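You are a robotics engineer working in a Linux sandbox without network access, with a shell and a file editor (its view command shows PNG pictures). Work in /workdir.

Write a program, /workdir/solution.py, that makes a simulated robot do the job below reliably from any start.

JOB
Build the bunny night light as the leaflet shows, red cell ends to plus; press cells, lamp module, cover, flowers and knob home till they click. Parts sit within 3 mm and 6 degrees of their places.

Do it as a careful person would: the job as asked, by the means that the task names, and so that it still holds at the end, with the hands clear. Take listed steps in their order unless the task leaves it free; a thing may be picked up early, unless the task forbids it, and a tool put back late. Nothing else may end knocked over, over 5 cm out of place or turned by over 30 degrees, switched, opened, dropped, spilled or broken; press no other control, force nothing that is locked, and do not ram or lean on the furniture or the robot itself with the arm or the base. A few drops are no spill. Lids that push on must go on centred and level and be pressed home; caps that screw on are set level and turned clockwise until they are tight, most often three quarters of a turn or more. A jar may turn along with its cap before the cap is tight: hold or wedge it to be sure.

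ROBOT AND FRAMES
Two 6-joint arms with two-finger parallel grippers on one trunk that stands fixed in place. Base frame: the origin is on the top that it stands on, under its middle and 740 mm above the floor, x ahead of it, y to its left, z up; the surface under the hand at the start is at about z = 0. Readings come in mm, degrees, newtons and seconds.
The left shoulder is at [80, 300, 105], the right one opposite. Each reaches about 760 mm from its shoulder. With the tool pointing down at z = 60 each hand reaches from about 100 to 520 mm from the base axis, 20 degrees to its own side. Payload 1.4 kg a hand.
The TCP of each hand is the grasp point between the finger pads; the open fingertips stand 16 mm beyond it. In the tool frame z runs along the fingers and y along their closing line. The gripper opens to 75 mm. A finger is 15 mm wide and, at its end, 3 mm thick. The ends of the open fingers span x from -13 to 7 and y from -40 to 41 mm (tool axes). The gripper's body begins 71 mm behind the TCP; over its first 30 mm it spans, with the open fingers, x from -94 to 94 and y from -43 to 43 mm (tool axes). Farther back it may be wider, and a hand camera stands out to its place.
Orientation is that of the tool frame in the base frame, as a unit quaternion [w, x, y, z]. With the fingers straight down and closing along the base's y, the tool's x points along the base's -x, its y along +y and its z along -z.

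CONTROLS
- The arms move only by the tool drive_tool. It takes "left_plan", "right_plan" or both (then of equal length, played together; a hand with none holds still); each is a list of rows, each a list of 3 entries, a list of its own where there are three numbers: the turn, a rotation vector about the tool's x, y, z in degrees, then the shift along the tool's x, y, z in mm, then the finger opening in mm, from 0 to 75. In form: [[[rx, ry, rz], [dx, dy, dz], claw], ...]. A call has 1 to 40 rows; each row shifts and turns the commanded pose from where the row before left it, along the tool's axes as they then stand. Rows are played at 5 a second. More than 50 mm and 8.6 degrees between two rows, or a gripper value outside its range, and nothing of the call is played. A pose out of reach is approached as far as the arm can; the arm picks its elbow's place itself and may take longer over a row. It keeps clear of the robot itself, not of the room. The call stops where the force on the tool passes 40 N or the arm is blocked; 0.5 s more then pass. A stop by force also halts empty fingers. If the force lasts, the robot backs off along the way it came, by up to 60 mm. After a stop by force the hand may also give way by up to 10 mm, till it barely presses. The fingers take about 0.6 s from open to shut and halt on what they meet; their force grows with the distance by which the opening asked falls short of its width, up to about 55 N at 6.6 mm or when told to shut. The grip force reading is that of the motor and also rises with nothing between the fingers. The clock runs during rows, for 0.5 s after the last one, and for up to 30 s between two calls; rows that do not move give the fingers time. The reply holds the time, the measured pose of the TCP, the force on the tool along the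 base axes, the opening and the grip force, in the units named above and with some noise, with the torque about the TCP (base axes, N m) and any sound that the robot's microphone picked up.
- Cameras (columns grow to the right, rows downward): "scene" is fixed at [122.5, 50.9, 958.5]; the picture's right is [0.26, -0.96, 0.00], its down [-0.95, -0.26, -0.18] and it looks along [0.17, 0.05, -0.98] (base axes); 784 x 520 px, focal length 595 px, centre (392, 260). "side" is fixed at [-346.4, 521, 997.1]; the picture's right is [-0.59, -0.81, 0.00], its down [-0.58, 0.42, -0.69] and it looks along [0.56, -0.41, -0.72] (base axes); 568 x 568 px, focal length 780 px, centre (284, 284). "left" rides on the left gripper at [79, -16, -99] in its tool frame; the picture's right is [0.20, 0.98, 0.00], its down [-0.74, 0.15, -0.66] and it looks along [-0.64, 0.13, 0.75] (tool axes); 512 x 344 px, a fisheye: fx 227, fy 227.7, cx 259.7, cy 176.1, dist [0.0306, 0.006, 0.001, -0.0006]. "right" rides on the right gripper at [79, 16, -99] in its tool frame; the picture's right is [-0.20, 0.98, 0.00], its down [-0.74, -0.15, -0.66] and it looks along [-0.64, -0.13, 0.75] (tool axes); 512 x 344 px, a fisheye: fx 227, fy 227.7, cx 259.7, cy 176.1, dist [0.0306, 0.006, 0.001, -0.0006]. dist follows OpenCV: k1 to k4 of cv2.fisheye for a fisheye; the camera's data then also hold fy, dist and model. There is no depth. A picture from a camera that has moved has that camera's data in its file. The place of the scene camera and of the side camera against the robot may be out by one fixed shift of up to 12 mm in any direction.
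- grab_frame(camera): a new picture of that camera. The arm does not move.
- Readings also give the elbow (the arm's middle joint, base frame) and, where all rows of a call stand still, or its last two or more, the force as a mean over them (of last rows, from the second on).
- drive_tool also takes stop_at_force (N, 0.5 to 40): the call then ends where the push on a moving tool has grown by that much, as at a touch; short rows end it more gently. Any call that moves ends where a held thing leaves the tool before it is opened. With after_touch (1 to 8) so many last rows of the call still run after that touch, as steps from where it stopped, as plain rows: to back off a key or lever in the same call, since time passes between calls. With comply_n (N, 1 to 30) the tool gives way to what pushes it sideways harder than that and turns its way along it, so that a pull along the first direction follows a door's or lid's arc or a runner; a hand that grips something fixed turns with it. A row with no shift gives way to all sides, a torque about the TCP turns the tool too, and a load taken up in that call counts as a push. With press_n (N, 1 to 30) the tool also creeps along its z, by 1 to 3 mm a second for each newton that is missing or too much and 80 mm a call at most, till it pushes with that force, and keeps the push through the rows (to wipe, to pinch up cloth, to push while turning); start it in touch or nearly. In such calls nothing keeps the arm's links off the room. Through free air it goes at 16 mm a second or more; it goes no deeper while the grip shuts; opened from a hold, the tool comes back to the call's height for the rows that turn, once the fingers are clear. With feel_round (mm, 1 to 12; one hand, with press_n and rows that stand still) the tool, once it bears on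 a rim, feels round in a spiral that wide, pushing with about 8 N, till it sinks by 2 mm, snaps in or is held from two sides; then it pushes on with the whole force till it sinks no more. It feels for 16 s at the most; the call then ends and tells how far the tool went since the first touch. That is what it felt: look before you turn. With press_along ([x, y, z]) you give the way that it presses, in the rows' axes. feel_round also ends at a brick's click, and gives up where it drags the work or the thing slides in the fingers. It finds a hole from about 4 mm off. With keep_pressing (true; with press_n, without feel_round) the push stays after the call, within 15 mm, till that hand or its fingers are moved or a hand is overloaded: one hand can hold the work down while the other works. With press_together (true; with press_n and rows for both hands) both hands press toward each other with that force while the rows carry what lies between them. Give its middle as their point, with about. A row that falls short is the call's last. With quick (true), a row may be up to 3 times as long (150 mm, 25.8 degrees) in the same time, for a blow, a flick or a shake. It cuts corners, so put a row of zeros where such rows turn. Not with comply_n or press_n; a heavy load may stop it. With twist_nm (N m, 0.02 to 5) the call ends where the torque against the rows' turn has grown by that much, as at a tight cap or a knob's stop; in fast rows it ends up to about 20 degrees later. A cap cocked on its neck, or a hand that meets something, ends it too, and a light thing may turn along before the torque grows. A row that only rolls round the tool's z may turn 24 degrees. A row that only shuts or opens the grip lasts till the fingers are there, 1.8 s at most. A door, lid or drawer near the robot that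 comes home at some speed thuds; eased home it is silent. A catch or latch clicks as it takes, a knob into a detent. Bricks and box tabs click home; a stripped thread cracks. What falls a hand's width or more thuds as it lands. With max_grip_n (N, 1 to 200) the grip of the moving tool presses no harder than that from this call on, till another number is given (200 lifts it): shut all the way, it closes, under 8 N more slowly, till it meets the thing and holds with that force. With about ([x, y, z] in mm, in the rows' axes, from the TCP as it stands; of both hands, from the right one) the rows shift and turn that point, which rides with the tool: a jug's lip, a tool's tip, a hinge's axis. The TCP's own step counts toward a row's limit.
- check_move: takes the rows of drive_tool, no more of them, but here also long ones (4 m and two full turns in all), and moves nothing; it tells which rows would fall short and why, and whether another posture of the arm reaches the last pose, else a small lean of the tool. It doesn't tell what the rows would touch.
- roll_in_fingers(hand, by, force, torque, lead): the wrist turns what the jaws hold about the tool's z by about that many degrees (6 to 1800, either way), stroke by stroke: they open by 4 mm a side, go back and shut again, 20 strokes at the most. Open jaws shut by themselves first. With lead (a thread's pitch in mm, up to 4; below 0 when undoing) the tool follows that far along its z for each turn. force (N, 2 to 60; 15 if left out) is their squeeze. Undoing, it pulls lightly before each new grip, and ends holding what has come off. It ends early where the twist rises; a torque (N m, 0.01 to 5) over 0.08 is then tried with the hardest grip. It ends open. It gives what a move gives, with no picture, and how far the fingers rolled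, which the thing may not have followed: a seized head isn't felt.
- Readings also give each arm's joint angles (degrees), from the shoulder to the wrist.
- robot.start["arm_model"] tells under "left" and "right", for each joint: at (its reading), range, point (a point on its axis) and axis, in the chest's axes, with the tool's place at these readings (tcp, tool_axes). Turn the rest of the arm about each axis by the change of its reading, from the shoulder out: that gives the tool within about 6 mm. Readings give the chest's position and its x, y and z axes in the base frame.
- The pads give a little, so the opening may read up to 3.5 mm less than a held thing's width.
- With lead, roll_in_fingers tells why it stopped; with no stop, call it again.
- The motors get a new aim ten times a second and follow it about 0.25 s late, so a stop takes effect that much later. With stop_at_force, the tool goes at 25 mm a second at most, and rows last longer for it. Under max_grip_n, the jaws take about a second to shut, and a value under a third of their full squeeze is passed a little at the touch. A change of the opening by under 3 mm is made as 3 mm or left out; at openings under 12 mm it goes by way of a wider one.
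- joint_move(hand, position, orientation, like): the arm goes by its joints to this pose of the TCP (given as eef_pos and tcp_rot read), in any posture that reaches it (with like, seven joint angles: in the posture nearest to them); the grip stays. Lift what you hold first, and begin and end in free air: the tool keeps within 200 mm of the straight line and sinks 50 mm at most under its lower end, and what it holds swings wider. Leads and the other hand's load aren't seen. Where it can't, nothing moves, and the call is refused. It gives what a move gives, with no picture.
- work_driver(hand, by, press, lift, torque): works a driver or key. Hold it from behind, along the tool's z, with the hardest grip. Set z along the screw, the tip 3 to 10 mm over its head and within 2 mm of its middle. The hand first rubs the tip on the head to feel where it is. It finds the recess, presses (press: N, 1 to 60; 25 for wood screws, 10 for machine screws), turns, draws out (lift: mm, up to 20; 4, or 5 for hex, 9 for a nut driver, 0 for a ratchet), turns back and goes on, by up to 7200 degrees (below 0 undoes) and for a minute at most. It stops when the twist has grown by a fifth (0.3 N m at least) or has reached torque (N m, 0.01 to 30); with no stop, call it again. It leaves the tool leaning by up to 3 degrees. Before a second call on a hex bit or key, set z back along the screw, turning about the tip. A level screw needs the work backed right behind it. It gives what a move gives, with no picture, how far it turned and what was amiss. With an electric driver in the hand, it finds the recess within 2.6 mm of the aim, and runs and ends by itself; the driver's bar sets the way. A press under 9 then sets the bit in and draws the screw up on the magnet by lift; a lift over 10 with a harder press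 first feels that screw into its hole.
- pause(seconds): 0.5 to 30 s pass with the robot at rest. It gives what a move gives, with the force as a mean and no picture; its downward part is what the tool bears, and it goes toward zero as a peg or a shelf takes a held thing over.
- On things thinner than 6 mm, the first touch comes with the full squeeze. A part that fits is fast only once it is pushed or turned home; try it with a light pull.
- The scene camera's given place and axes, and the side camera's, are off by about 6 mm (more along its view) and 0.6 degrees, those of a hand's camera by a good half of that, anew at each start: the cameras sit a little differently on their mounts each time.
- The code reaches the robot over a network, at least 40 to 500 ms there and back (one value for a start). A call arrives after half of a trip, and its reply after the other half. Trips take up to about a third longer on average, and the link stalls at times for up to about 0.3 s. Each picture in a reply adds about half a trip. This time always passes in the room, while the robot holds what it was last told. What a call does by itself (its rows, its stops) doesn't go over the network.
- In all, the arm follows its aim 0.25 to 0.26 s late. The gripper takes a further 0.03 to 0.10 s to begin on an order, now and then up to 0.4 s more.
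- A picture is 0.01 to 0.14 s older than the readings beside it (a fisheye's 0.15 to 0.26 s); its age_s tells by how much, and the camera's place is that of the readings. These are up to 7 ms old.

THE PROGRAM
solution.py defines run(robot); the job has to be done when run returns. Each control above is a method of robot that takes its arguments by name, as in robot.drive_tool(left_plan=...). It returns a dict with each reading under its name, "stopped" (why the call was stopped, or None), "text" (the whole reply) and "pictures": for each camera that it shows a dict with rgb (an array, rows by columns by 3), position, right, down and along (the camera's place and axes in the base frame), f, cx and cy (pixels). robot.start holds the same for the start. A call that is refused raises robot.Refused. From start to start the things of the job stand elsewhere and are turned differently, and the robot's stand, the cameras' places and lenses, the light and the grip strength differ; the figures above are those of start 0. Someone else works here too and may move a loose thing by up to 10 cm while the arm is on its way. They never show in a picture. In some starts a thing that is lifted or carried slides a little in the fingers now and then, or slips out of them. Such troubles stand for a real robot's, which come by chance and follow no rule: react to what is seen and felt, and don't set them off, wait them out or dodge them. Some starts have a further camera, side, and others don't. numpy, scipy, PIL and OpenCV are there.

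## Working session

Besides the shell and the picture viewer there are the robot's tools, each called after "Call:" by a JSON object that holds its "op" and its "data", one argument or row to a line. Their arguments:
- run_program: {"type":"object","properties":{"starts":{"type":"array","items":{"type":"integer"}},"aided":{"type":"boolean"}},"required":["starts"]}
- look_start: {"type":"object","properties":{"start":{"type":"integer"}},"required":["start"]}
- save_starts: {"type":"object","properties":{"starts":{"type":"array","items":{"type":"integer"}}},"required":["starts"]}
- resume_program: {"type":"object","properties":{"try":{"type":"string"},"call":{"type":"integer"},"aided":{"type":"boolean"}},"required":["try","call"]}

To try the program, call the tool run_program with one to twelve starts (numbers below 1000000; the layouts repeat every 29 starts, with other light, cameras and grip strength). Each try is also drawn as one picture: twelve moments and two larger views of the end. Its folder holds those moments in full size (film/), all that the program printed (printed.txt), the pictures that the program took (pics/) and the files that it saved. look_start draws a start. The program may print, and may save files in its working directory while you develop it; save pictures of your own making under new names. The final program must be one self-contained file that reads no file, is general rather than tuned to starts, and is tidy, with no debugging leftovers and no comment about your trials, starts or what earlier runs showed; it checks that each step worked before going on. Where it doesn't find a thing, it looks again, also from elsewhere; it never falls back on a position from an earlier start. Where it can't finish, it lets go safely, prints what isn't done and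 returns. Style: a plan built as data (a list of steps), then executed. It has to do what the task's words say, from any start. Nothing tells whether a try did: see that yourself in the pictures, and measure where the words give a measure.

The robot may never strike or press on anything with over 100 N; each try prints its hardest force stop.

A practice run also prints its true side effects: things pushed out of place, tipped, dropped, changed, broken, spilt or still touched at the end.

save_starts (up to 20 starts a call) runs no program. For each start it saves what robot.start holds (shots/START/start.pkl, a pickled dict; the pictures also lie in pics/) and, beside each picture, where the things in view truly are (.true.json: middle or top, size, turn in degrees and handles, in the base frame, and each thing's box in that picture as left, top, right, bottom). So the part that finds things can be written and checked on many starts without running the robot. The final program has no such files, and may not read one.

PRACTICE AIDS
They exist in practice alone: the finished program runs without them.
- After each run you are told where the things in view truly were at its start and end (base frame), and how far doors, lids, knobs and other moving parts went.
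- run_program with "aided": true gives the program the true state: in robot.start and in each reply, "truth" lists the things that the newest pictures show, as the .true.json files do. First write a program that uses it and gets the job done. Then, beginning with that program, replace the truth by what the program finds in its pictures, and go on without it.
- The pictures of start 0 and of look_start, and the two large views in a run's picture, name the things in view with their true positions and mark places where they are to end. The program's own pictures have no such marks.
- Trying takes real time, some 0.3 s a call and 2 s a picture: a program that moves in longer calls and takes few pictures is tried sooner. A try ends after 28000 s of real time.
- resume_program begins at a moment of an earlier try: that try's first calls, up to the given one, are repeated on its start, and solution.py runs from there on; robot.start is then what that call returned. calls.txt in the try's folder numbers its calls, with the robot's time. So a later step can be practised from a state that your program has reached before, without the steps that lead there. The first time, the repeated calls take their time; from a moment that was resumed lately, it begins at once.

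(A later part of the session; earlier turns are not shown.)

View /workdir/dev/m0.png

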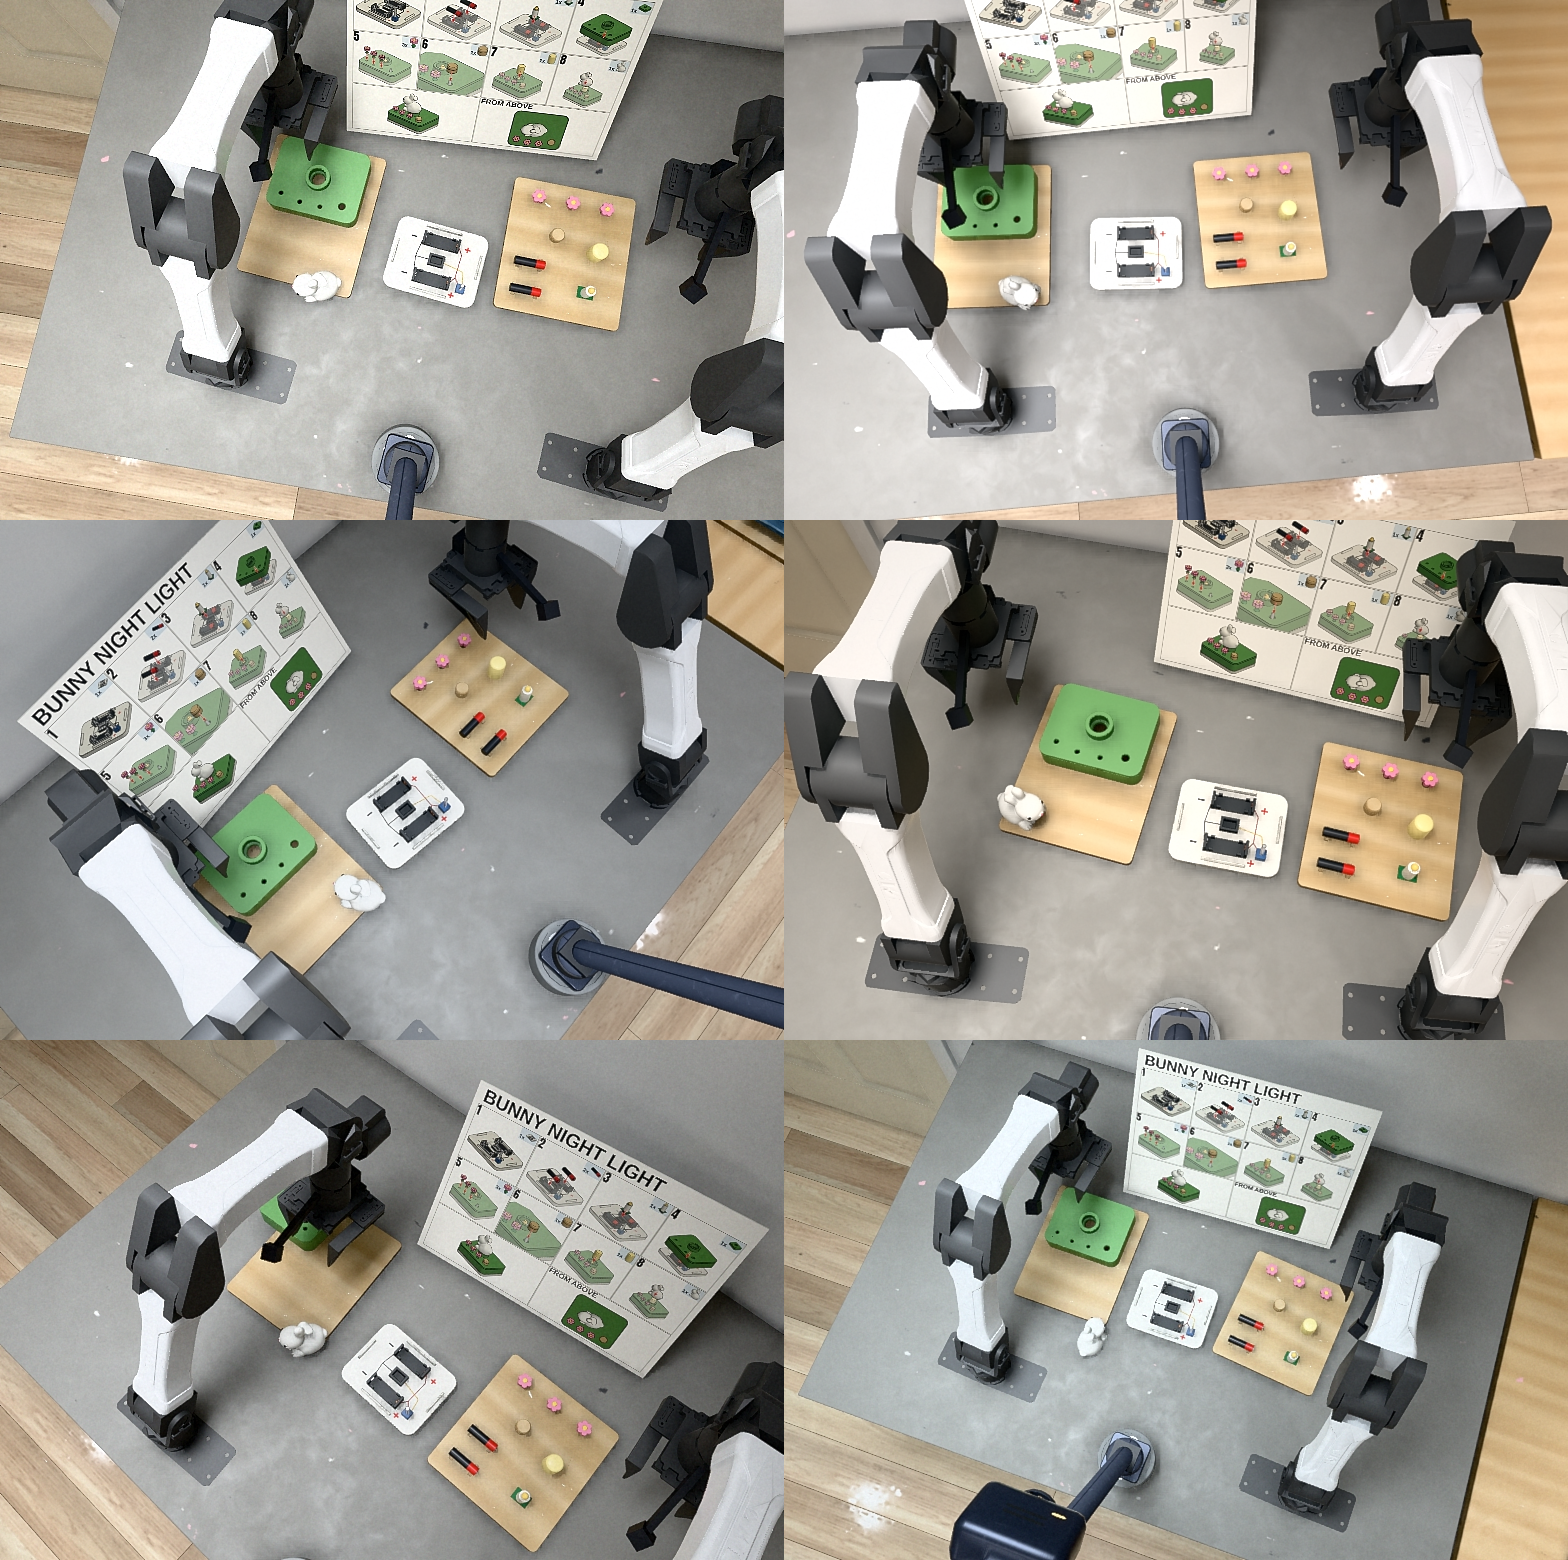

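View /workdir/dev/m1.png

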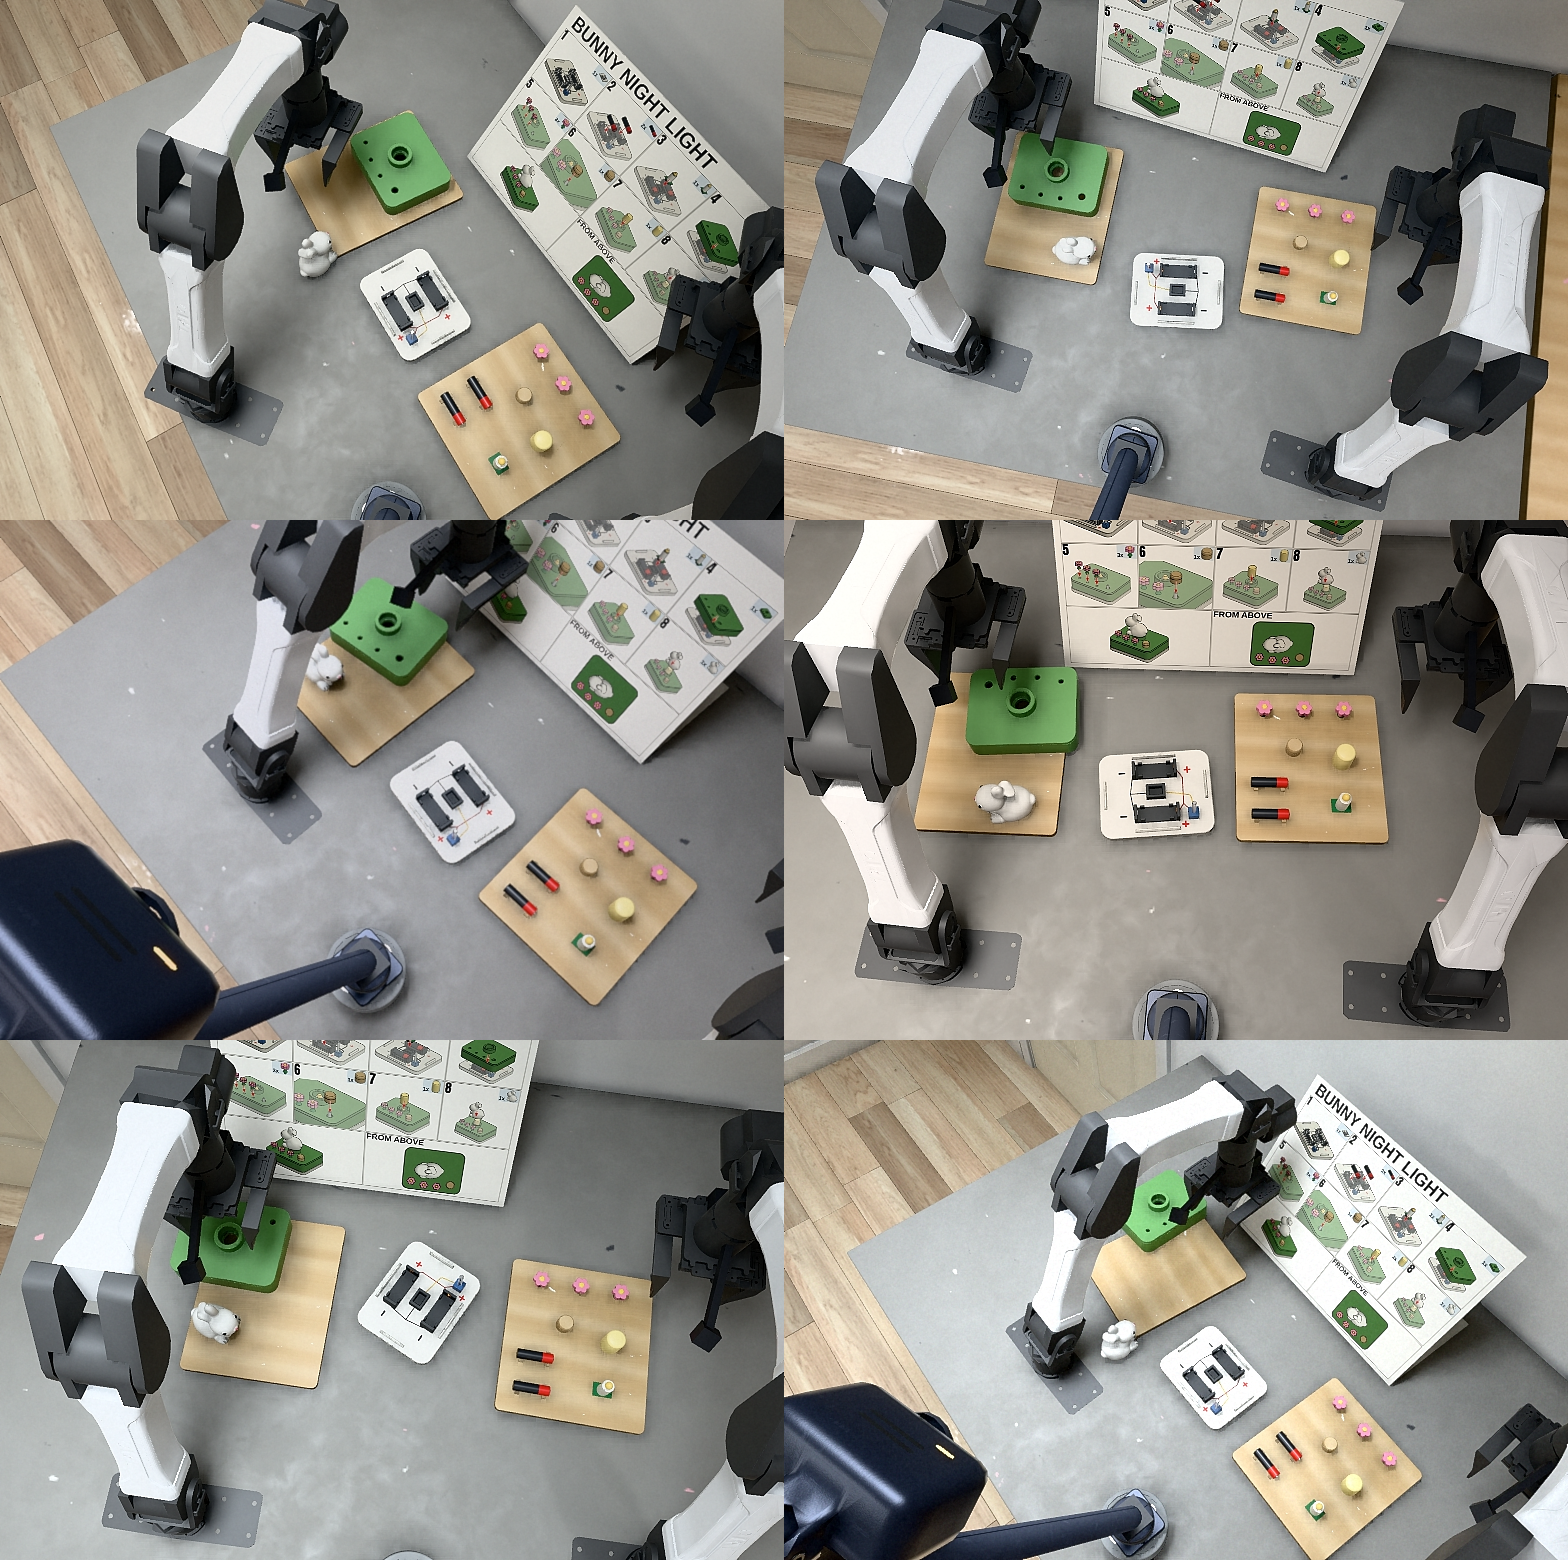

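View /workdir/dev/m2.png

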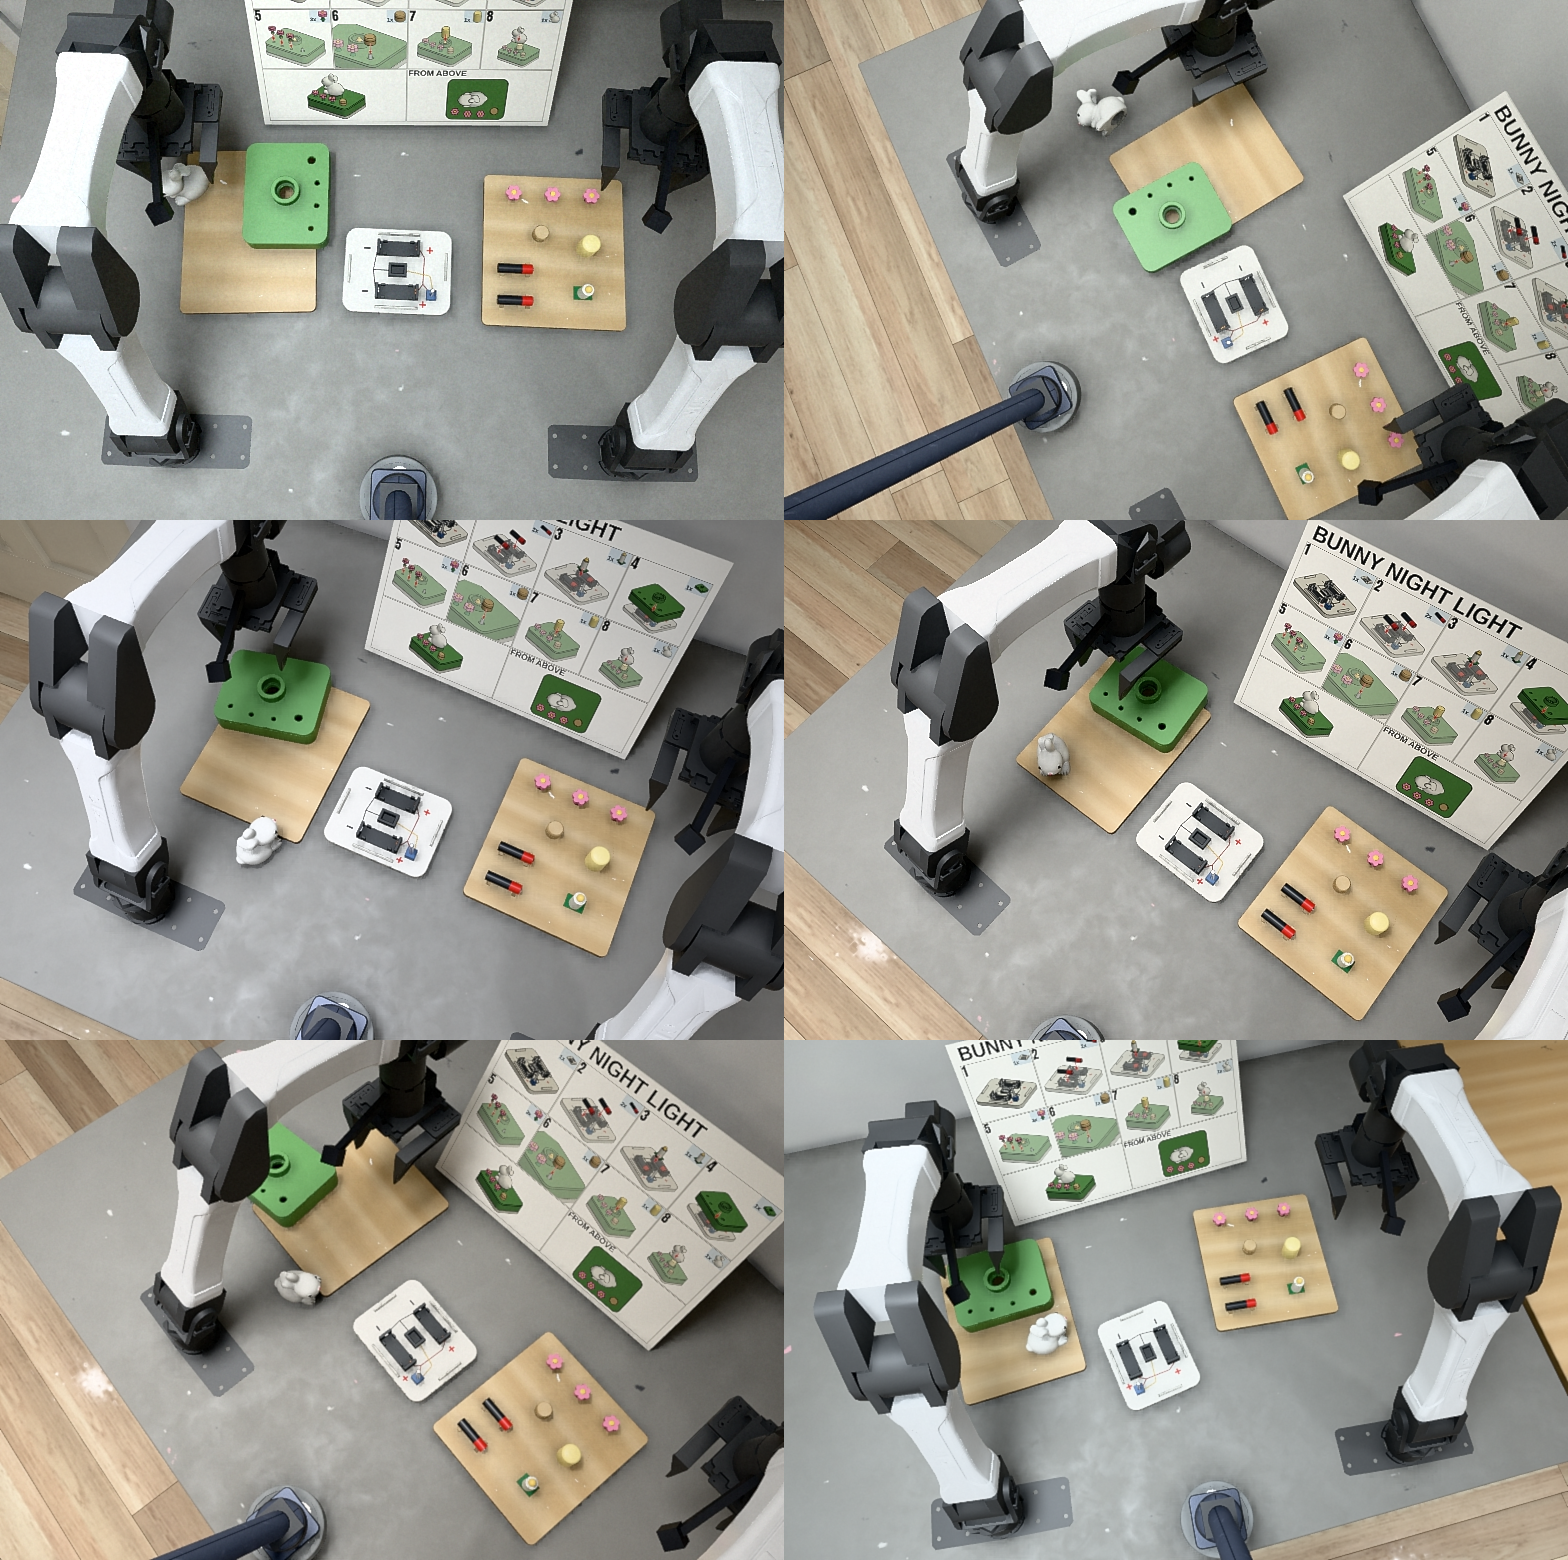

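```bash
cd /workdir; cat > dev/tr.py <<'E'
import pickle,numpy as np,cv2,json
for s in range(29):
    t=json.load(open(f'shots/{s}/pics/000_scene.true.json'))['things']
    o=[]
    for x in t:
        if x['name'] in('hollow bunny shade','green lamp cover','night light base'):
            o.append(f"{x['name'].split()[-1]} {x['centre']} sz{x['size']} y{x['yaw']} t{x['tilt']} {x['foot_top_z']}" if x['tilt'] else '')
        elif x['tilt']: o.append(str(x))
    print(s,' '.join(o))
E
python3 dev/tr.py
cat > solution.py <<'E'
import numpy as np
from scipy.spatial.transform import Rotation as R
from PIL import Image
def q2R(q): return R.from_quat([q[1],q[2],q[3],q[0]]).as_matrix()
def R2q(M):
    q=R.from_matrix(M).as_quat(); return [float(q[3]),float(q[0]),float(q[1]),float(q[2])]
DOWN=np.diag([-1.,1,-1])
def Rz(a): return R.from_euler('z',a,degrees=True).as_matrix()
def Ry(a): return R.from_euler('y',a,degrees=True).as_matrix()
def run(robot):
    st={'r':robot.start}
    def go(h,p,M,op=75):
        r=st['r']; p0=np.array(r[h+'_eef_pos']); M0=q2R(r[h+'_tcp_rot'])
        rv=R.from_matrix(M0.T@M).as_rotvec()
        n=int(max(np.linalg.norm(np.array(p)-p0)/35,np.degrees(np.linalg.norm(rv))/7))+1
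        rows=[];Mi=M0
        for i in range(n):
            rows.append([list(map(float,np.degrees(rv/n))),list(map(float,Mi.T@((np.array(p)-p0)/n))),op])
            Mi=Mi@R.from_rotvec(rv/n).as_matrix()
        rows+=[[[0,0,0],[0,0,0],op]]*2
        st['r']=robot.drive_tool(**{h+'_plan':rows})
        print('want',p,R2q(M)); print(st['r']['text']); print(list(st['r'].get('pictures',{})))
    def snap(c,n):
        r=robot.grab_frame(camera=c); print(n,r['text'][:300]); Image.fromarray(r['pictures'][c]['rgb']).save(n+'.png')
    go('right',[380,-200,220],DOWN)
    go('right',[440,-60,200],Ry(-25)@DOWN); snap('right','leaf1')
    go('right',[440,40,200],Ry(-25)@DOWN); snap('right','leaf2')
    go('right',[470,120,240],Ry(-25)@DOWN); snap('right','leaf3')
    go('right',[340,31,130],DOWN); snap('right','base1')
    go('right',[330,31,90],DOWN); snap('right','base2')
    go('right',[320,31,100],Ry(35)@DOWN); snap('right','base3')
    snap('scene','sc');snap('side','si')
E
```

```text
0   
1   
2   
3   
4   cover [482.0, 384.0, 30.0] sz[148.0, 118.0, 46.0] y-1.0 t5 [0.0, 60.0]
5   
6  shade [312.0, 249.0, 43.0] sz[75.0, 45.0, 77.0] y160.0 t11 [-2.0, 89.0] 
7   
8   
9   
10   
11  shade [157.0, 248.0, 44.0] sz[75.0, 45.0, 77.0] y174.0 t11 [-1.0, 88.0] cover [380.0, 413.0, 30.0] sz[148.0, 118.0, 46.0] y-1.0 t5 [0.0, 60.0]
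12   
13  shade [268.0, 351.0, 19.0] sz[75.0, 45.0, 77.0] y17.0 t97 [-12.0, 51.0] 
14  shade [180.0, 197.0, 43.0] sz[75.0, 45.0, 77.0] y154.0 t11 [-2.0, 89.0] 
15   
16  shade [210.0, 252.0, 43.0] sz[75.0, 45.0, 77.0] y122.0 t13 [-2.0, 89.0] cover [303.0, 418.0, 31.0] sz[148.0, 118.0, 46.0] y-83.0 t6 [0.0, 62.0]
17   
18  shade [197.0, 175.0, 43.0] sz[75.0, 45.0, 77.0] y68.0 t11 [-2.0, 87.0] 
19   
20   
21  shade [211.0, 298.0, 45.0] sz[75.0, 45.0, 77.0] y154.0 t16 [-4.0, 94.0] cover [357.0, 488.0, 31.0] sz[148.0, 118.0, 46.0] y-109.0 t5 [0.0, 63.0]
22  shade [317.0, 367.0, 43.0] sz[75.0, 45.0, 77.0] y-90.0 t17 [-5.0, 91.0] 
23   
24   
25   
26   
27   
28  shade [184.0, 237.0, 45.0] sz[75.0, 45.0, 77.0] y77.0 t20 [-4.0, 95.0] 
```

Call:
{"op": "run_program", "data": {
  "starts": [0],
  "aided": true
}}

```text
start 0: the program ran to its end; ended at 11 s after 15 calls; force stops 0; side effects: none; picture: runs/003_start0/film.png
truly, at the start (base frame, mm): night light base middle [306.0, 31.0, 29.0], turned -91.0 degrees; yellow diffuser middle [384.0, -213.0, 27.0], turned -85.0 degrees; hollow bunny shade middle [217.0, 200.0, 47.0], turned -71.0 degrees; battery cell middle [298.0, -117.0, 16.0], turned -87.0 degrees; battery cell middle [343.0, -115.0, 16.0], turned -87.0 degrees; lamp module middle [319.0, -211.0, 25.0], turned -87.0 degrees; green lamp cover middle [381.0, 245.0, 32.0], turned -89.0 degrees; wooden dimmer knob middle [397.0, -147.0, 18.0], turned -87.0 degrees; pink flower peg middle [450.0, -103.0, 16.0], turned -87.0 degrees; pink flower peg middle [454.0, -158.0, 16.0], turned -87.0 degrees; pink flower peg middle [457.0, -213.0, 16.0], turned -87.0 degrees; night light cover board middle [331.0, 245.0, 5.0], turned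 -89.0 degrees; night light fittings board middle [376.0, -168.0, 6.0], turned -87.0 degrees; night light leaflet middle [609.0, 37.0, 133.0], turned -82.0 degrees
truly, at the end (base frame, mm): night light base middle [306.0, 31.0, 29.0], turned -91.0 degrees; yellow diffuser middle [384.0, -213.0, 27.0], turned -85.0 degrees; hollow bunny shade middle [217.0, 200.0, 47.0], turned -71.0 degrees; battery cell middle [298.0, -117.0, 16.0], turned -87.0 degrees; battery cell middle [343.0, -115.0, 16.0], turned -87.0 degrees; lamp module middle [319.0, -211.0, 25.0], turned -87.0 degrees; green lamp cover middle [381.0, 245.0, 32.0], turned -89.0 degrees; wooden dimmer knob middle [397.0, -147.0, 18.0], turned -87.0 degrees; pink flower peg middle [450.0, -103.0, 16.0], turned -87.0 degrees; pink flower peg middle [454.0, -158.0, 16.0], turned -87.0 degrees; pink flower peg middle [457.0, -213.0, 16.0], turned -87.0 degrees; night light cover board middle [331.0, 245.0, 5.0], turned -89.0 degrees; night light fittings board middle [376.0, -168.0, 6.0], turned -87.0 degrees; night light leaflet middle [609.0, 37.0, 133.0], turned -82.0 degrees
 0.5]
left_elbow: [192.8, 299.1, 344.2]
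right_eef_pos: [428.1, -36.3, 191.9]
right_tcp_rot: [0.201, 0.001, 0.98, 0.0]
right_force: [1.6, 1.3, 0.2]
right_moment: [-0.03, -0.03, 0.0]
right_opening: 75.0
right_gripper_force: 0.0
right_joint angles: [37.6, 39.9, 0.0, 34.2, 87.1, 103.9, 35.4]
right_elbow: [209.8, -184.1, 307.0]
right hand out of reach, approached as far as the arm can: row 1 (row 1: joint 4 at its end (1 is at the shoulder); short by 9.0 mm and 2.0 degrees)
right joints allow a turn about the tool's z of: [80.0, 0.0]
chest position: [-0.1, 0.2, 104.8]
chest axes: [[1.0, 0.0, 0.0], [0.0, 1.0, 0.0], [0.0, 0.0, 1.0]]
[]
base1 taken
want [330, 31, 90] [0.0, 0.0, 1.0, 0.0]
t: 9.3
left_eef_pos: [397.3, 294.5, 107.2]
left_tcp_rot: [-0.008, 0.001, 1.0, -0.004]
left_force: [-0.4, -0.3, -0.4]
left_mean force: [-0.04, -0.15, -0.07]
left_moment: [-0.04, 0.02, 0.01]
left_opening: 75.0
left_gripper_force: 0.0
left_joint angles: [0.6, 25.3, 0.0, 77.8, 77.8, 89.5, 0.5]
left_elbow: [192.8, 299.1, 344.2]
right_eef_pos: [331.2, 31.0, 98.8]
right_tcp_rot: [0.005, -0.002, 1.0, 0.005]
right_force: [0.2, -0.1, 0.6]
right_mean force: [0.35, 0.4, -0.07]
right_moment: [-0.04, 0.04, 0.01]
right_opening: 75.0
right_gripper_force: 0.0
right_joint angles: [46.4, 44.7, 0.0, 48.3, 86.1, 90.0, 46.2]
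right_elbow: [202.1, -151.1, 293.1]
right joints allow a turn about the tool's z of: [70.0, -10.0]
chest position: [-0.1, 0.2, 104.8]
chest axes: [[1.0, 0.0, 0.0], [0.0, 1.0, 0.0], [0.0, 0.0, 1.0]]
[]
base2 taken
want [320, 31, 100] [-0.3007057995042731, 0.0, 0.9537169507482269, 0.0]
t: 10.4
left_eef_pos: [397.3, 294.4, 107.2]
left_tcp_rot: [-0.008, 0.001, 1.0, -0.004]
left_force: [-0.9, 0.3, -0.6]
left_moment: [0.0, -0.03, 0.03]
left_opening: 75.0
left_gripper_force: 0.1
left_joint angles: [0.6, 25.3, 0.0, 77.8, 77.8, 89.5, 0.5]
left_elbow: [192.8, 299.1, 344.2]
right_eef_pos: [328.1, 31.1, 94.7]
right_tcp_rot: [-0.013, 0.002, 1.0, 0.004]
right_force: [-1.4, -2.4, -1.3]
right_moment: [-0.02, -0.02, 0.03]
right_opening: 75.0
right_gripper_force: 0.0
right_joint angles: [46.2, 46.0, 0.0, 47.4, 87.4, 88.6, 46.4]
right_elbow: [205.0, -148.1, 288.0]
right hand out of reach, approached as far as the arm can: row 1 (row 1: joint 4 at its end (1 is at the shoulder); short by 2.0 mm and 4.0 degrees)
right joints allow a turn about the tool's z of: [70.0, 0.0]
chest position: [-0.1, 0.2, 104.8]
chest axes: [[1.0, 0.0, 0.0], [0.0, 1.0, 0.0], [0.0, 0.0, 1.0]]
[]
base3 taken
sc taken
si taken
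```

```bash
cd /workdir; ls -R runs/003_start0; cat runs/003_start0/calls.txt | cut -c1-200; grep -v '^left\|^chest' runs/003_start0/printed.txt | head -80
```

```text
runs/003_start0:
base1.png
base2.png
base3.png
calls.txt
film
film.png
leaf1.png
leaf2.png
leaf3.png
pics
printed.txt
sc.png
si.png
solution.py

runs/003_start0/film:
00_0s.png
01_0s.png
02_6s.png
03_6s.png
04_6s.png
05_6s.png
06_11s.png
07_11s.png
08_11s.png
09_11s.png
10_11s.png
11_11s.png

runs/003_start0/pics:
000_left.json
000_left.png
000_right.json
000_right.png
000_scene.json
000_scene.png
000_side.json
000_side.png
003_right.json
003_right.png
005_right.json
005_right.png
008_right.json
008_right.png
010_right.json
010_right.png
012_right.json
012_right.png
014_right.json
014_right.png
015_scene.json
015_scene.png
016_side.json
016_side.png
1 1.0 s drive_tool
2 3.5 s drive_tool
3 3.6 s grab_frame
4 4.6 s drive_tool
5 4.8 s grab_frame
6 5.8 s drive_tool
7 5.9 s grab_frame
8 6.9 s drive_tool
9 7.1 s grab_frame
10 9.3 s drive_tool
11 9.4 s grab_frame
12 10.4 s drive_tool
13 10.6 s grab_frame
14 10.9 s grab_frame
15 11.3 s grab_frame
want [380, -200, 220] [0.0, 0.0, 1.0, 0.0]
t: 1.0
right_eef_pos: [389.8, -265.1, 143.4]
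right_tcp_rot: [-0.018, -0.003, 1.0, 0.003]
right_force: [0.7, 0.4, -0.3]
right_moment: [0.0, 0.0, 0.0]
right_opening: 75.0
right_gripper_force: 0.1
right_joint angles: [5.2, 25.8, 0.0, 69.1, 87.2, 89.5, 4.8]
right_elbow: [194.1, -287.9, 343.1]
right hand out of reach, approached as far as the arm can: row 2 (row 2: joint 4 at its end (1 is at the shoulder); short by 23.0 mm and 0.0 degrees)
right joints allow a turn about the tool's z of: [110.0, -130.0]
[]
want [440, -60, 200] [0.21643961393810288, 0.0, 0.9762960071199334, 0.0]
t: 3.5
right_eef_pos: [440.3, -57.6, 210.0]
right_tcp_rot: [0.226, 0.001, 0.974, 0.003]
right_force: [-1.1, -0.7, -0.4]
right_mean force: [-0.83, -0.64, -0.9]
right_moment: [0.0, -0.02, 0.04]
right_opening: 75.0
right_gripper_force: 0.0
right_joint angles: [34.8, 37.1, 0.0, 35.3, 85.6, 104.3, 32.1]
right_elbow: [207.1, -198.1, 316.1]
right joints allow a turn about the tool's z of: [80.0, -20.0]
[]
leaf1 taken
want [440, 40, 200] [0.21643961393810288, 0.0, 0.9762960071199334, 0.0]
t: 4.6
right_eef_pos: [441.2, -47.8, 208.8]
right_tcp_rot: [0.227, 0.004, 0.974, 0.005]
right_force: [-2.0, -1.8, -1.1]
right_moment: [-0.01, 0.02, 0.02]
right_opening: 75.0
right_gripper_force: 0.1
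right_joint angles: [35.8, 40.0, 0.0, 30.5, 87.5, 104.6, 33.4]
right_elbow: [214.1, -189.1, 306.8]
right hand out of reach, approached as far as the arm can: row 1 (row 1: joint 4 at its end (1 is at the shoulder); short by 20.0 mm and 0.0 degrees)
right joints allow a turn about the tool's z of: [80.0, 0.0]
[]
leaf2 taken
want [470, 120, 240] [0.21643961393810288, 0.0, 0.9762960071199334, 0.0]
t: 5.8
right_eef_pos: [441.1, -45.4, 207.9]
right_tcp_rot: [0.226, 0.003, 0.974, 0.004]
right_force: [-0.9, -1.3, -1.3]
right_moment: [0.01, -0.02, 0.03]
right_opening: 75.0
right_gripper_force: 0.2
right_joint angles: [36.1, 40.7, 0.0, 29.3, 88.1, 104.7, 33.6]
right_elbow: [215.1, -187.1, 304.9]
right hand out of reach, approached as far as the arm can: row 1 (row 1: joint 4 at its end (1 is at the shoulder); short by 34.0 mm and 0.0 degrees)
right joints allow a turn about the tool's z of: [80.0, 0.0]
[]
leaf3 taken
want [340, 31, 130] [0.0, 0.0, 1.0, 0.0]
t: 6.9
right_eef_pos: [428.1, -36.3, 191.9]
right_tcp_rot: [0.201, 0.001, 0.98, 0.0]
right_force: [1.6, 1.3, 0.2]
right_moment: [-0.03, -0.03, 0.0]
right_opening: 75.0
right_gripper_force: 0.0
right_joint angles: [37.6, 39.9, 0.0, 34.2, 87.1, 103.9, 35.4]
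right_elbow: [209.8, -184.1, 307.0]
right hand out of reach, approached as far as the arm can: row 1 (row 1: joint 4 at its end (1 is at the shoulder); short by 9.0 mm and 2.0 degrees)
right joints allow a turn about the tool's z of: [80.0, 0.0]
[]
base1 taken
want [330, 31, 90] [0.0, 0.0, 1.0, 0.0]
t: 9.3
right_eef_pos: [331.2, 31.0, 98.8]
right_tcp_rot: [0.005, -0.002, 1.0, 0.005]
right_force: [0.2, -0.1, 0.6]
right_mean force: [0.35, 0.4, -0.07]
right_moment: [-0.04, 0.04, 0.01]
right_opening: 75.0
right_gripper_force: 0.0
right_joint angles: [46.4, 44.7, 0.0, 48.3, 86.1, 90.0, 46.2]
right_elbow: [202.1, -151.1, 293.1]
```

```bash
cd /workdir; cat > dev/u.py <<'E'
import numpy as np,cv2,json,sys
from PIL import Image
def ld(p): return np.array(Image.open(p).convert('RGB'))
def up(im,k): return cv2.resize(im,None,fx=k,fy=k,interpolation=cv2.INTER_CUBIC)
def sv(im,p='/workdir/dev/v.png'): Image.fromarray(im).save(p)
def grid(ims,c):
    h=max(i.shape[0] for i in ims);w=max(i.shape[1] for i in ims)
    r=(len(ims)+c-1)//c
    o=np.zeros((r*h,c*w,3),np.uint8)
    for k,i in enumerate(ims): o[k//c*h:k//c*h+i.shape[0],k%c*w:k%c*w+i.shape[1]]=i
    return o
E
cd dev; python3 -c "
from u import *
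d='../runs/003_start0/'
sv(grid([up(ld(d+n+'.png')[::-1,::-1],2) for n in('leaf1','base2')],1))"
```

```text
(no output)
```

View /workdir/dev/v.png

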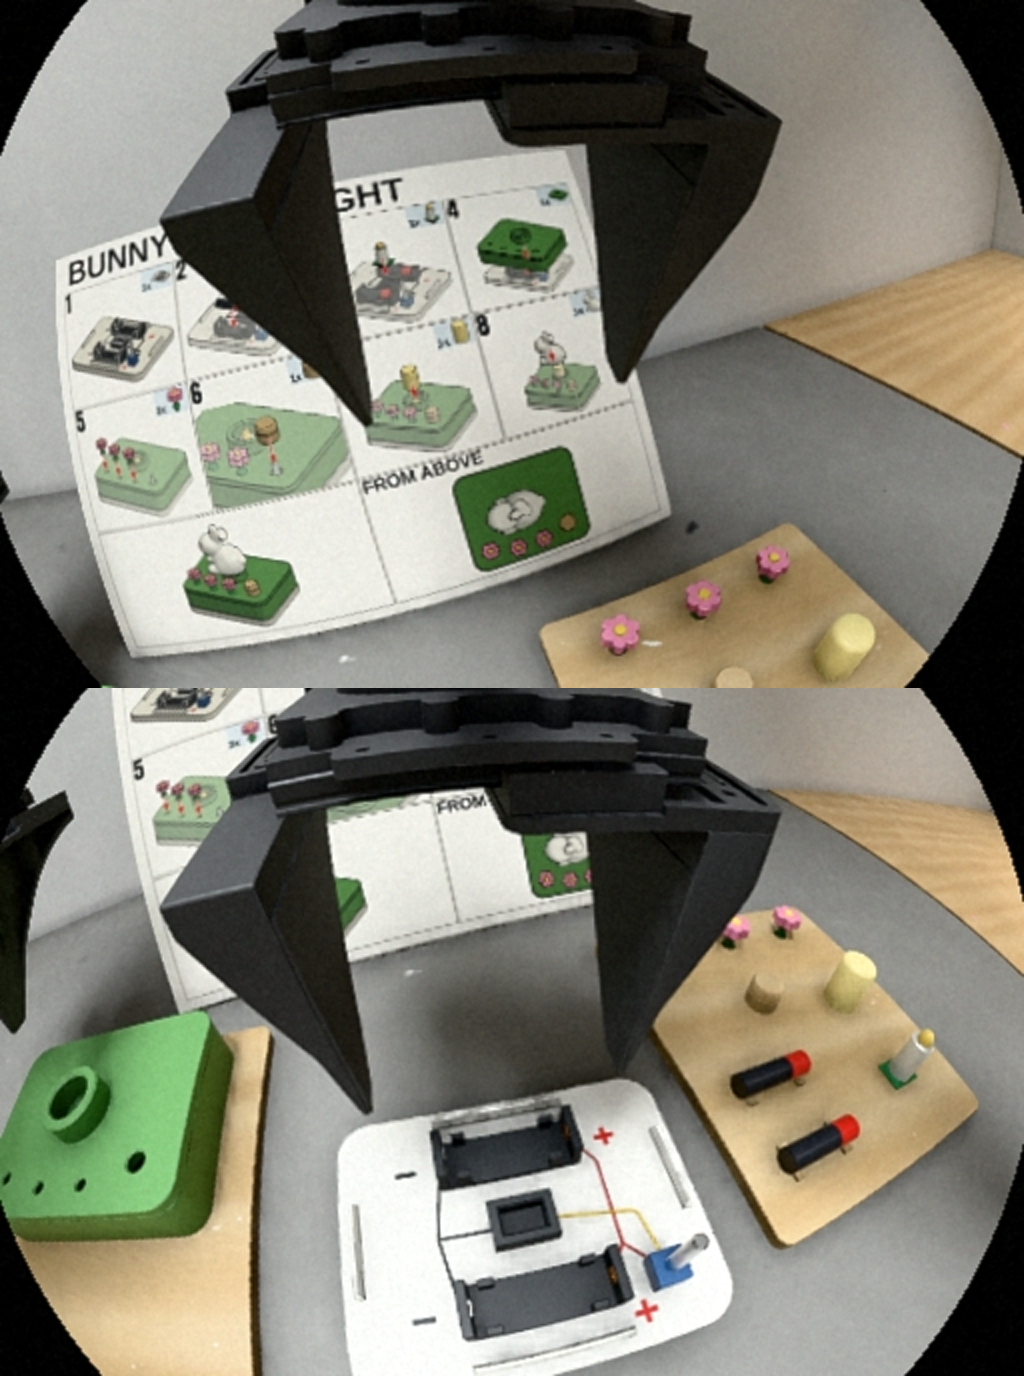

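```bash
cd /workdir/dev; cat > kin.py <<'E'
import numpy as np,pickle
from scipy.spatial.transform import Rotation as R
DOWN=np.diag([-1.,1,-1])
def Rz(a): return R.from_euler('z',a,degrees=True).as_matrix()
def Ry(a): return R.from_euler('y',a,degrees=True).as_matrix()
def Rx(a): return R.from_euler('x',a,degrees=True).as_matrix()
def q2R(q): return R.from_quat([q[1],q[2],q[3],q[0]]).as_matrix()
IDX=[0,1,3,4,5,6]
class Arm:
    def __init__(s,st,h):
        m=st['arm_model'][h]; c=np.array(st['chest position'])
        s.at=np.array(m['at'])[IDX]; s.rng=np.array(m['range'])[IDX]
        s.pt=np.array(m['point'])[IDX]+c; s.ax=np.array(m['axis'])[IDX]; s.ax/=np.linalg.norm(s.ax,axis=1)[:,None]
        s.tcp=np.array(m['tcp'])+c; s.M=np.array(m['tool_axes']).T
    def fk(s,q):
        A=np.eye(3);t=np.zeros(3);P=[];W=[]
        for i in range(6):
            P.append(A@s.pt[i]+t);W.append(A@s.ax[i])
            r=R.from_rotvec(s.ax[i]*np.radians(q[i]-s.at[i])).as_matrix()
            t=t+A@(s.pt[i]-r@s.pt[i]);A=A@r
        return A@s.tcp+t,A@s.M,np.array(P),np.array(W)
    def ik(s,p,M,q=None):
        q=s.at.copy() if q is None else np.array(q,float)
        for i in range(60):
            t,A,P,W=s.fk(q)
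            e=np.r_[p-t,R.from_matrix(M@A.T).as_rotvec()*200]
            if np.linalg.norm(e)<.02:break
            J=np.vstack([np.cross(W,t-P).T,W.T*200])
            d=np.degrees(np.linalg.solve(J.T@J+25*np.eye(6),J.T@e))
            q+=d*min(1,20/np.abs(d).max())
        return q,np.linalg.norm(e)
if __name__=='__main__':
    st=pickle.load(open('../shots/0/start.pkl','rb'))
    a=Arm(st,'right')
    print(a.fk(np.array([46.4, 44.7, 48.3, 86.1, 90.0, 46.2]))[:2])
    for tilt in (0,10,20,30):
      print('tilt',tilt)
      for r in range(100,620,40):
        o=[]
        for z in range(0,300,10):
            q,e=a.ik(np.array([60+r,-300,z]),Ry(-tilt)@DOWN)
            ok=e<1 and (q>a.rng[:,0]).all() and (q<a.rng[:,1]).all()
            o.append('#' if ok else '.')
        print(r,''.join(o), (''.join(o).rfind('#'))*10)
E
python3 kin.py
```

```text
(array([331.26973523,  31.24125784,  98.81809446]), array([[-0.99994566, -0.00366284,  0.01097733],
       [-0.00360541,  0.99995044,  0.01142204],
       [-0.01102353,  0.01141334, -0.99990897]]))
tilt 0
100 ###############............... 140
140 #################............. 160
180 ##################............ 170
220 ##################............ 170
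260 ##################............ 170
300 #################............. 160
340 ################.............. 150
380 #############................. 120
420 ##########.................... 90
460 ####.......................... 30
500 .............................. -10
540 .............................. -10
580 .............................. -10
tilt 10
100 #################............. 160
140 ####################.......... 190
180 #####################......... 200
220 ######################........ 210
260 ######################........ 210
300 ######################........ 210
340 #####################......... 200
380 ###################........... 180
420 ################.............. 150
460 ############.................. 110
500 ######........................ 50
540 .............................. -10
580 .............................. -10
tilt 20
100 ####################.......... 190
140 #######################....... 220
180 #########################..... 240
220 ##########################.... 250
260 ###########################... 260
300 ##########################.... 250
340 ##########################.... 250
380 ########################...... 230
420 ######################........ 210
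460 ###################........... 180
500 ##############................ 130
540 ######........................ 50
580 .............................. -10
tilt 30
100 #######################....... 220
140 ##########################.... 250
180 #############################. 280
220 ############################## 290
260 ############################## 290
300 ############################## 290
340 ############################## 290
380 ############################## 290
420 ############################.. 270
460 #########################..... 240
500 #####################......... 200
540 ################.............. 150
580 ########...................... 70
```

```bash
cd /workdir; cat > dev/head0.py <<'E'
import numpy as np,pickle
from scipy.spatial.transform import Rotation as R
from PIL import Image
def q2R(q): return R.from_quat([q[1],q[2],q[3],q[0]]).as_matrix()
def R2q(M):
    q=R.from_matrix(M).as_quat(); return [float(q[3]),float(q[0]),float(q[1]),float(q[2])]
DOWN=np.diag([-1.,1,-1])
def Rz(a): return R.from_euler('z',a,degrees=True).as_matrix()
def Ry(a): return R.from_euler('y',a,degrees=True).as_matrix()
def Rx(a): return R.from_euler('x',a,degrees=True).as_matrix()
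np.set_printoptions(precision=1,suppress=True,linewidth=160)
class B:
    def __init__(s,robot):
        s.rb=robot;s.r=robot.start;s.op={'left':75,'right':75};s.shots={}
    def pose(s,h): return np.array(s.r[h+'_eef_pos']),q2R(s.r[h+'_tcp_rot'])
    def drive(s,h,rows,**k):
        s.r=s.rb.drive_tool(**{h+'_plan':rows},**k)
        ex=[l for l in s.r['text'].split('\n') if not l.startswith(('left_','right_','chest','t:')) and 'joints allow' not in l]
        if ex: print('  !!',ex,s.r['stopped'])
        return s.r
    def go(s,h,p,M,op=None,step=35,hold=2,**k):
        if op is not None:s.op[h]=op
        op=s.op[h]
        p0,M0=s.pose(h);p=np.array(p,float)
        rv=R.from_matrix(M0.T@M).as_rotvec()
        n=int(max(np.linalg.norm(p-p0)/step,np.degrees(np.linalg.norm(rv))/7))+1
        rows=[];Mi=M0
        for i in range(n):
            rows.append([list(map(float,np.degrees(rv/n))),list(map(float,Mi.T@((p-p0)/n))),op])
            Mi=Mi@R.from_rotvec(rv/n).as_matrix()
        rows+=[[[0,0,0],[0,0,0],op]]*hold
        s.drive(h,rows,**k)
        p1,M1=s.pose(h)
        print(h,'want',p,'err',p1-p,np.degrees(R.from_matrix(M1@M.T).as_rotvec()),'F',s.r[h+'_force'],'op',s.r[h+'_opening'],s.r[h+'_gripper_force'],'q',s.r[h+'_joint angles'])
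    def snap(s,c,n):
        r=s.rb.grab_frame(camera=c); s.shots[n]=dict(pic=r['pictures'][c],cam=c,read={k:v for k,v in s.r.items() if k not in('pictures','text')},truth=r.get('truth'))
        Image.fromarray(r['pictures'][c]['rgb']).save(n+'.png')
        pickle.dump(s.shots,open('shots.pkl','wb'))
        return r
E
cat dev/head0.py > solution.py; cat >> solution.py <<'E'
def run(robot):
    b=B(robot)
    print(robot.start['truth'])
    h='right'
    b.go(h,[330,-100,110],Rz(20)@DOWN)
    b.go(h,[300,20,90],Rz(40)@DOWN)
    r=b.snap(h,'b0'); print(r.keys(), r['text'])
    for ax in range(3):
      for d in [0,1,1,1,1,1,1,-1,-1,-1,-1,-1,-1]:
        v=[0,0,0];v[ax]=d
        p0,M0=b.pose(h)
        b.drive(h,[[[0,0,0],v,75]])
        p1,M1=b.pose(h)
        print(ax,d,M0.T@(p1-p0),np.degrees(R.from_matrix(M0.T@M1).as_rotvec()),b.r[h+'_force'])
    k=1
    for yaw,p in [(40,[310,35,75]),(0,[310,31,75]),(-30,[310,21,75]),(90,[306,25,75]),(135,[300,25,75]),(90,[306,-10,45]),(45,[300,0,55])]:
        b.go(h,p,Rz(yaw)@DOWN); b.snap(h,f'b{k}');k+=1
    b.go(h,[320,-20,100],Rz(20)@DOWN)
    k=0
    for yaw,p in [(20,[330,-150,80]),(0,[340,-116,50]),(0,[350,-211,75]),(60,[330,-190,75]),(-60,[330,-230,75]),(0,[420,-147,60]),(0,[455,-158,55]),(70,[420,-147,60])]:
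        b.go(h,p,Rz(yaw)@DOWN); b.snap(h,f'f{k}');k+=1
    b.go(h,[330,-280,120],DOWN)
    h='left';k=0
    for yaw,p in [(0,[381,245,100]),(0,[381,245,75]),(-70,[381,245,80]),(70,[381,245,80]),(0,[330,245,120]),(0,[230,200,120]),(-70,[217,200,120]),(-130,[217,200,120]),(60,[217,200,120])]:
        b.go(h,p,Rz(yaw)@DOWN); b.snap(h,f'c{k}');k+=1
E
```

```text
(no output)
```

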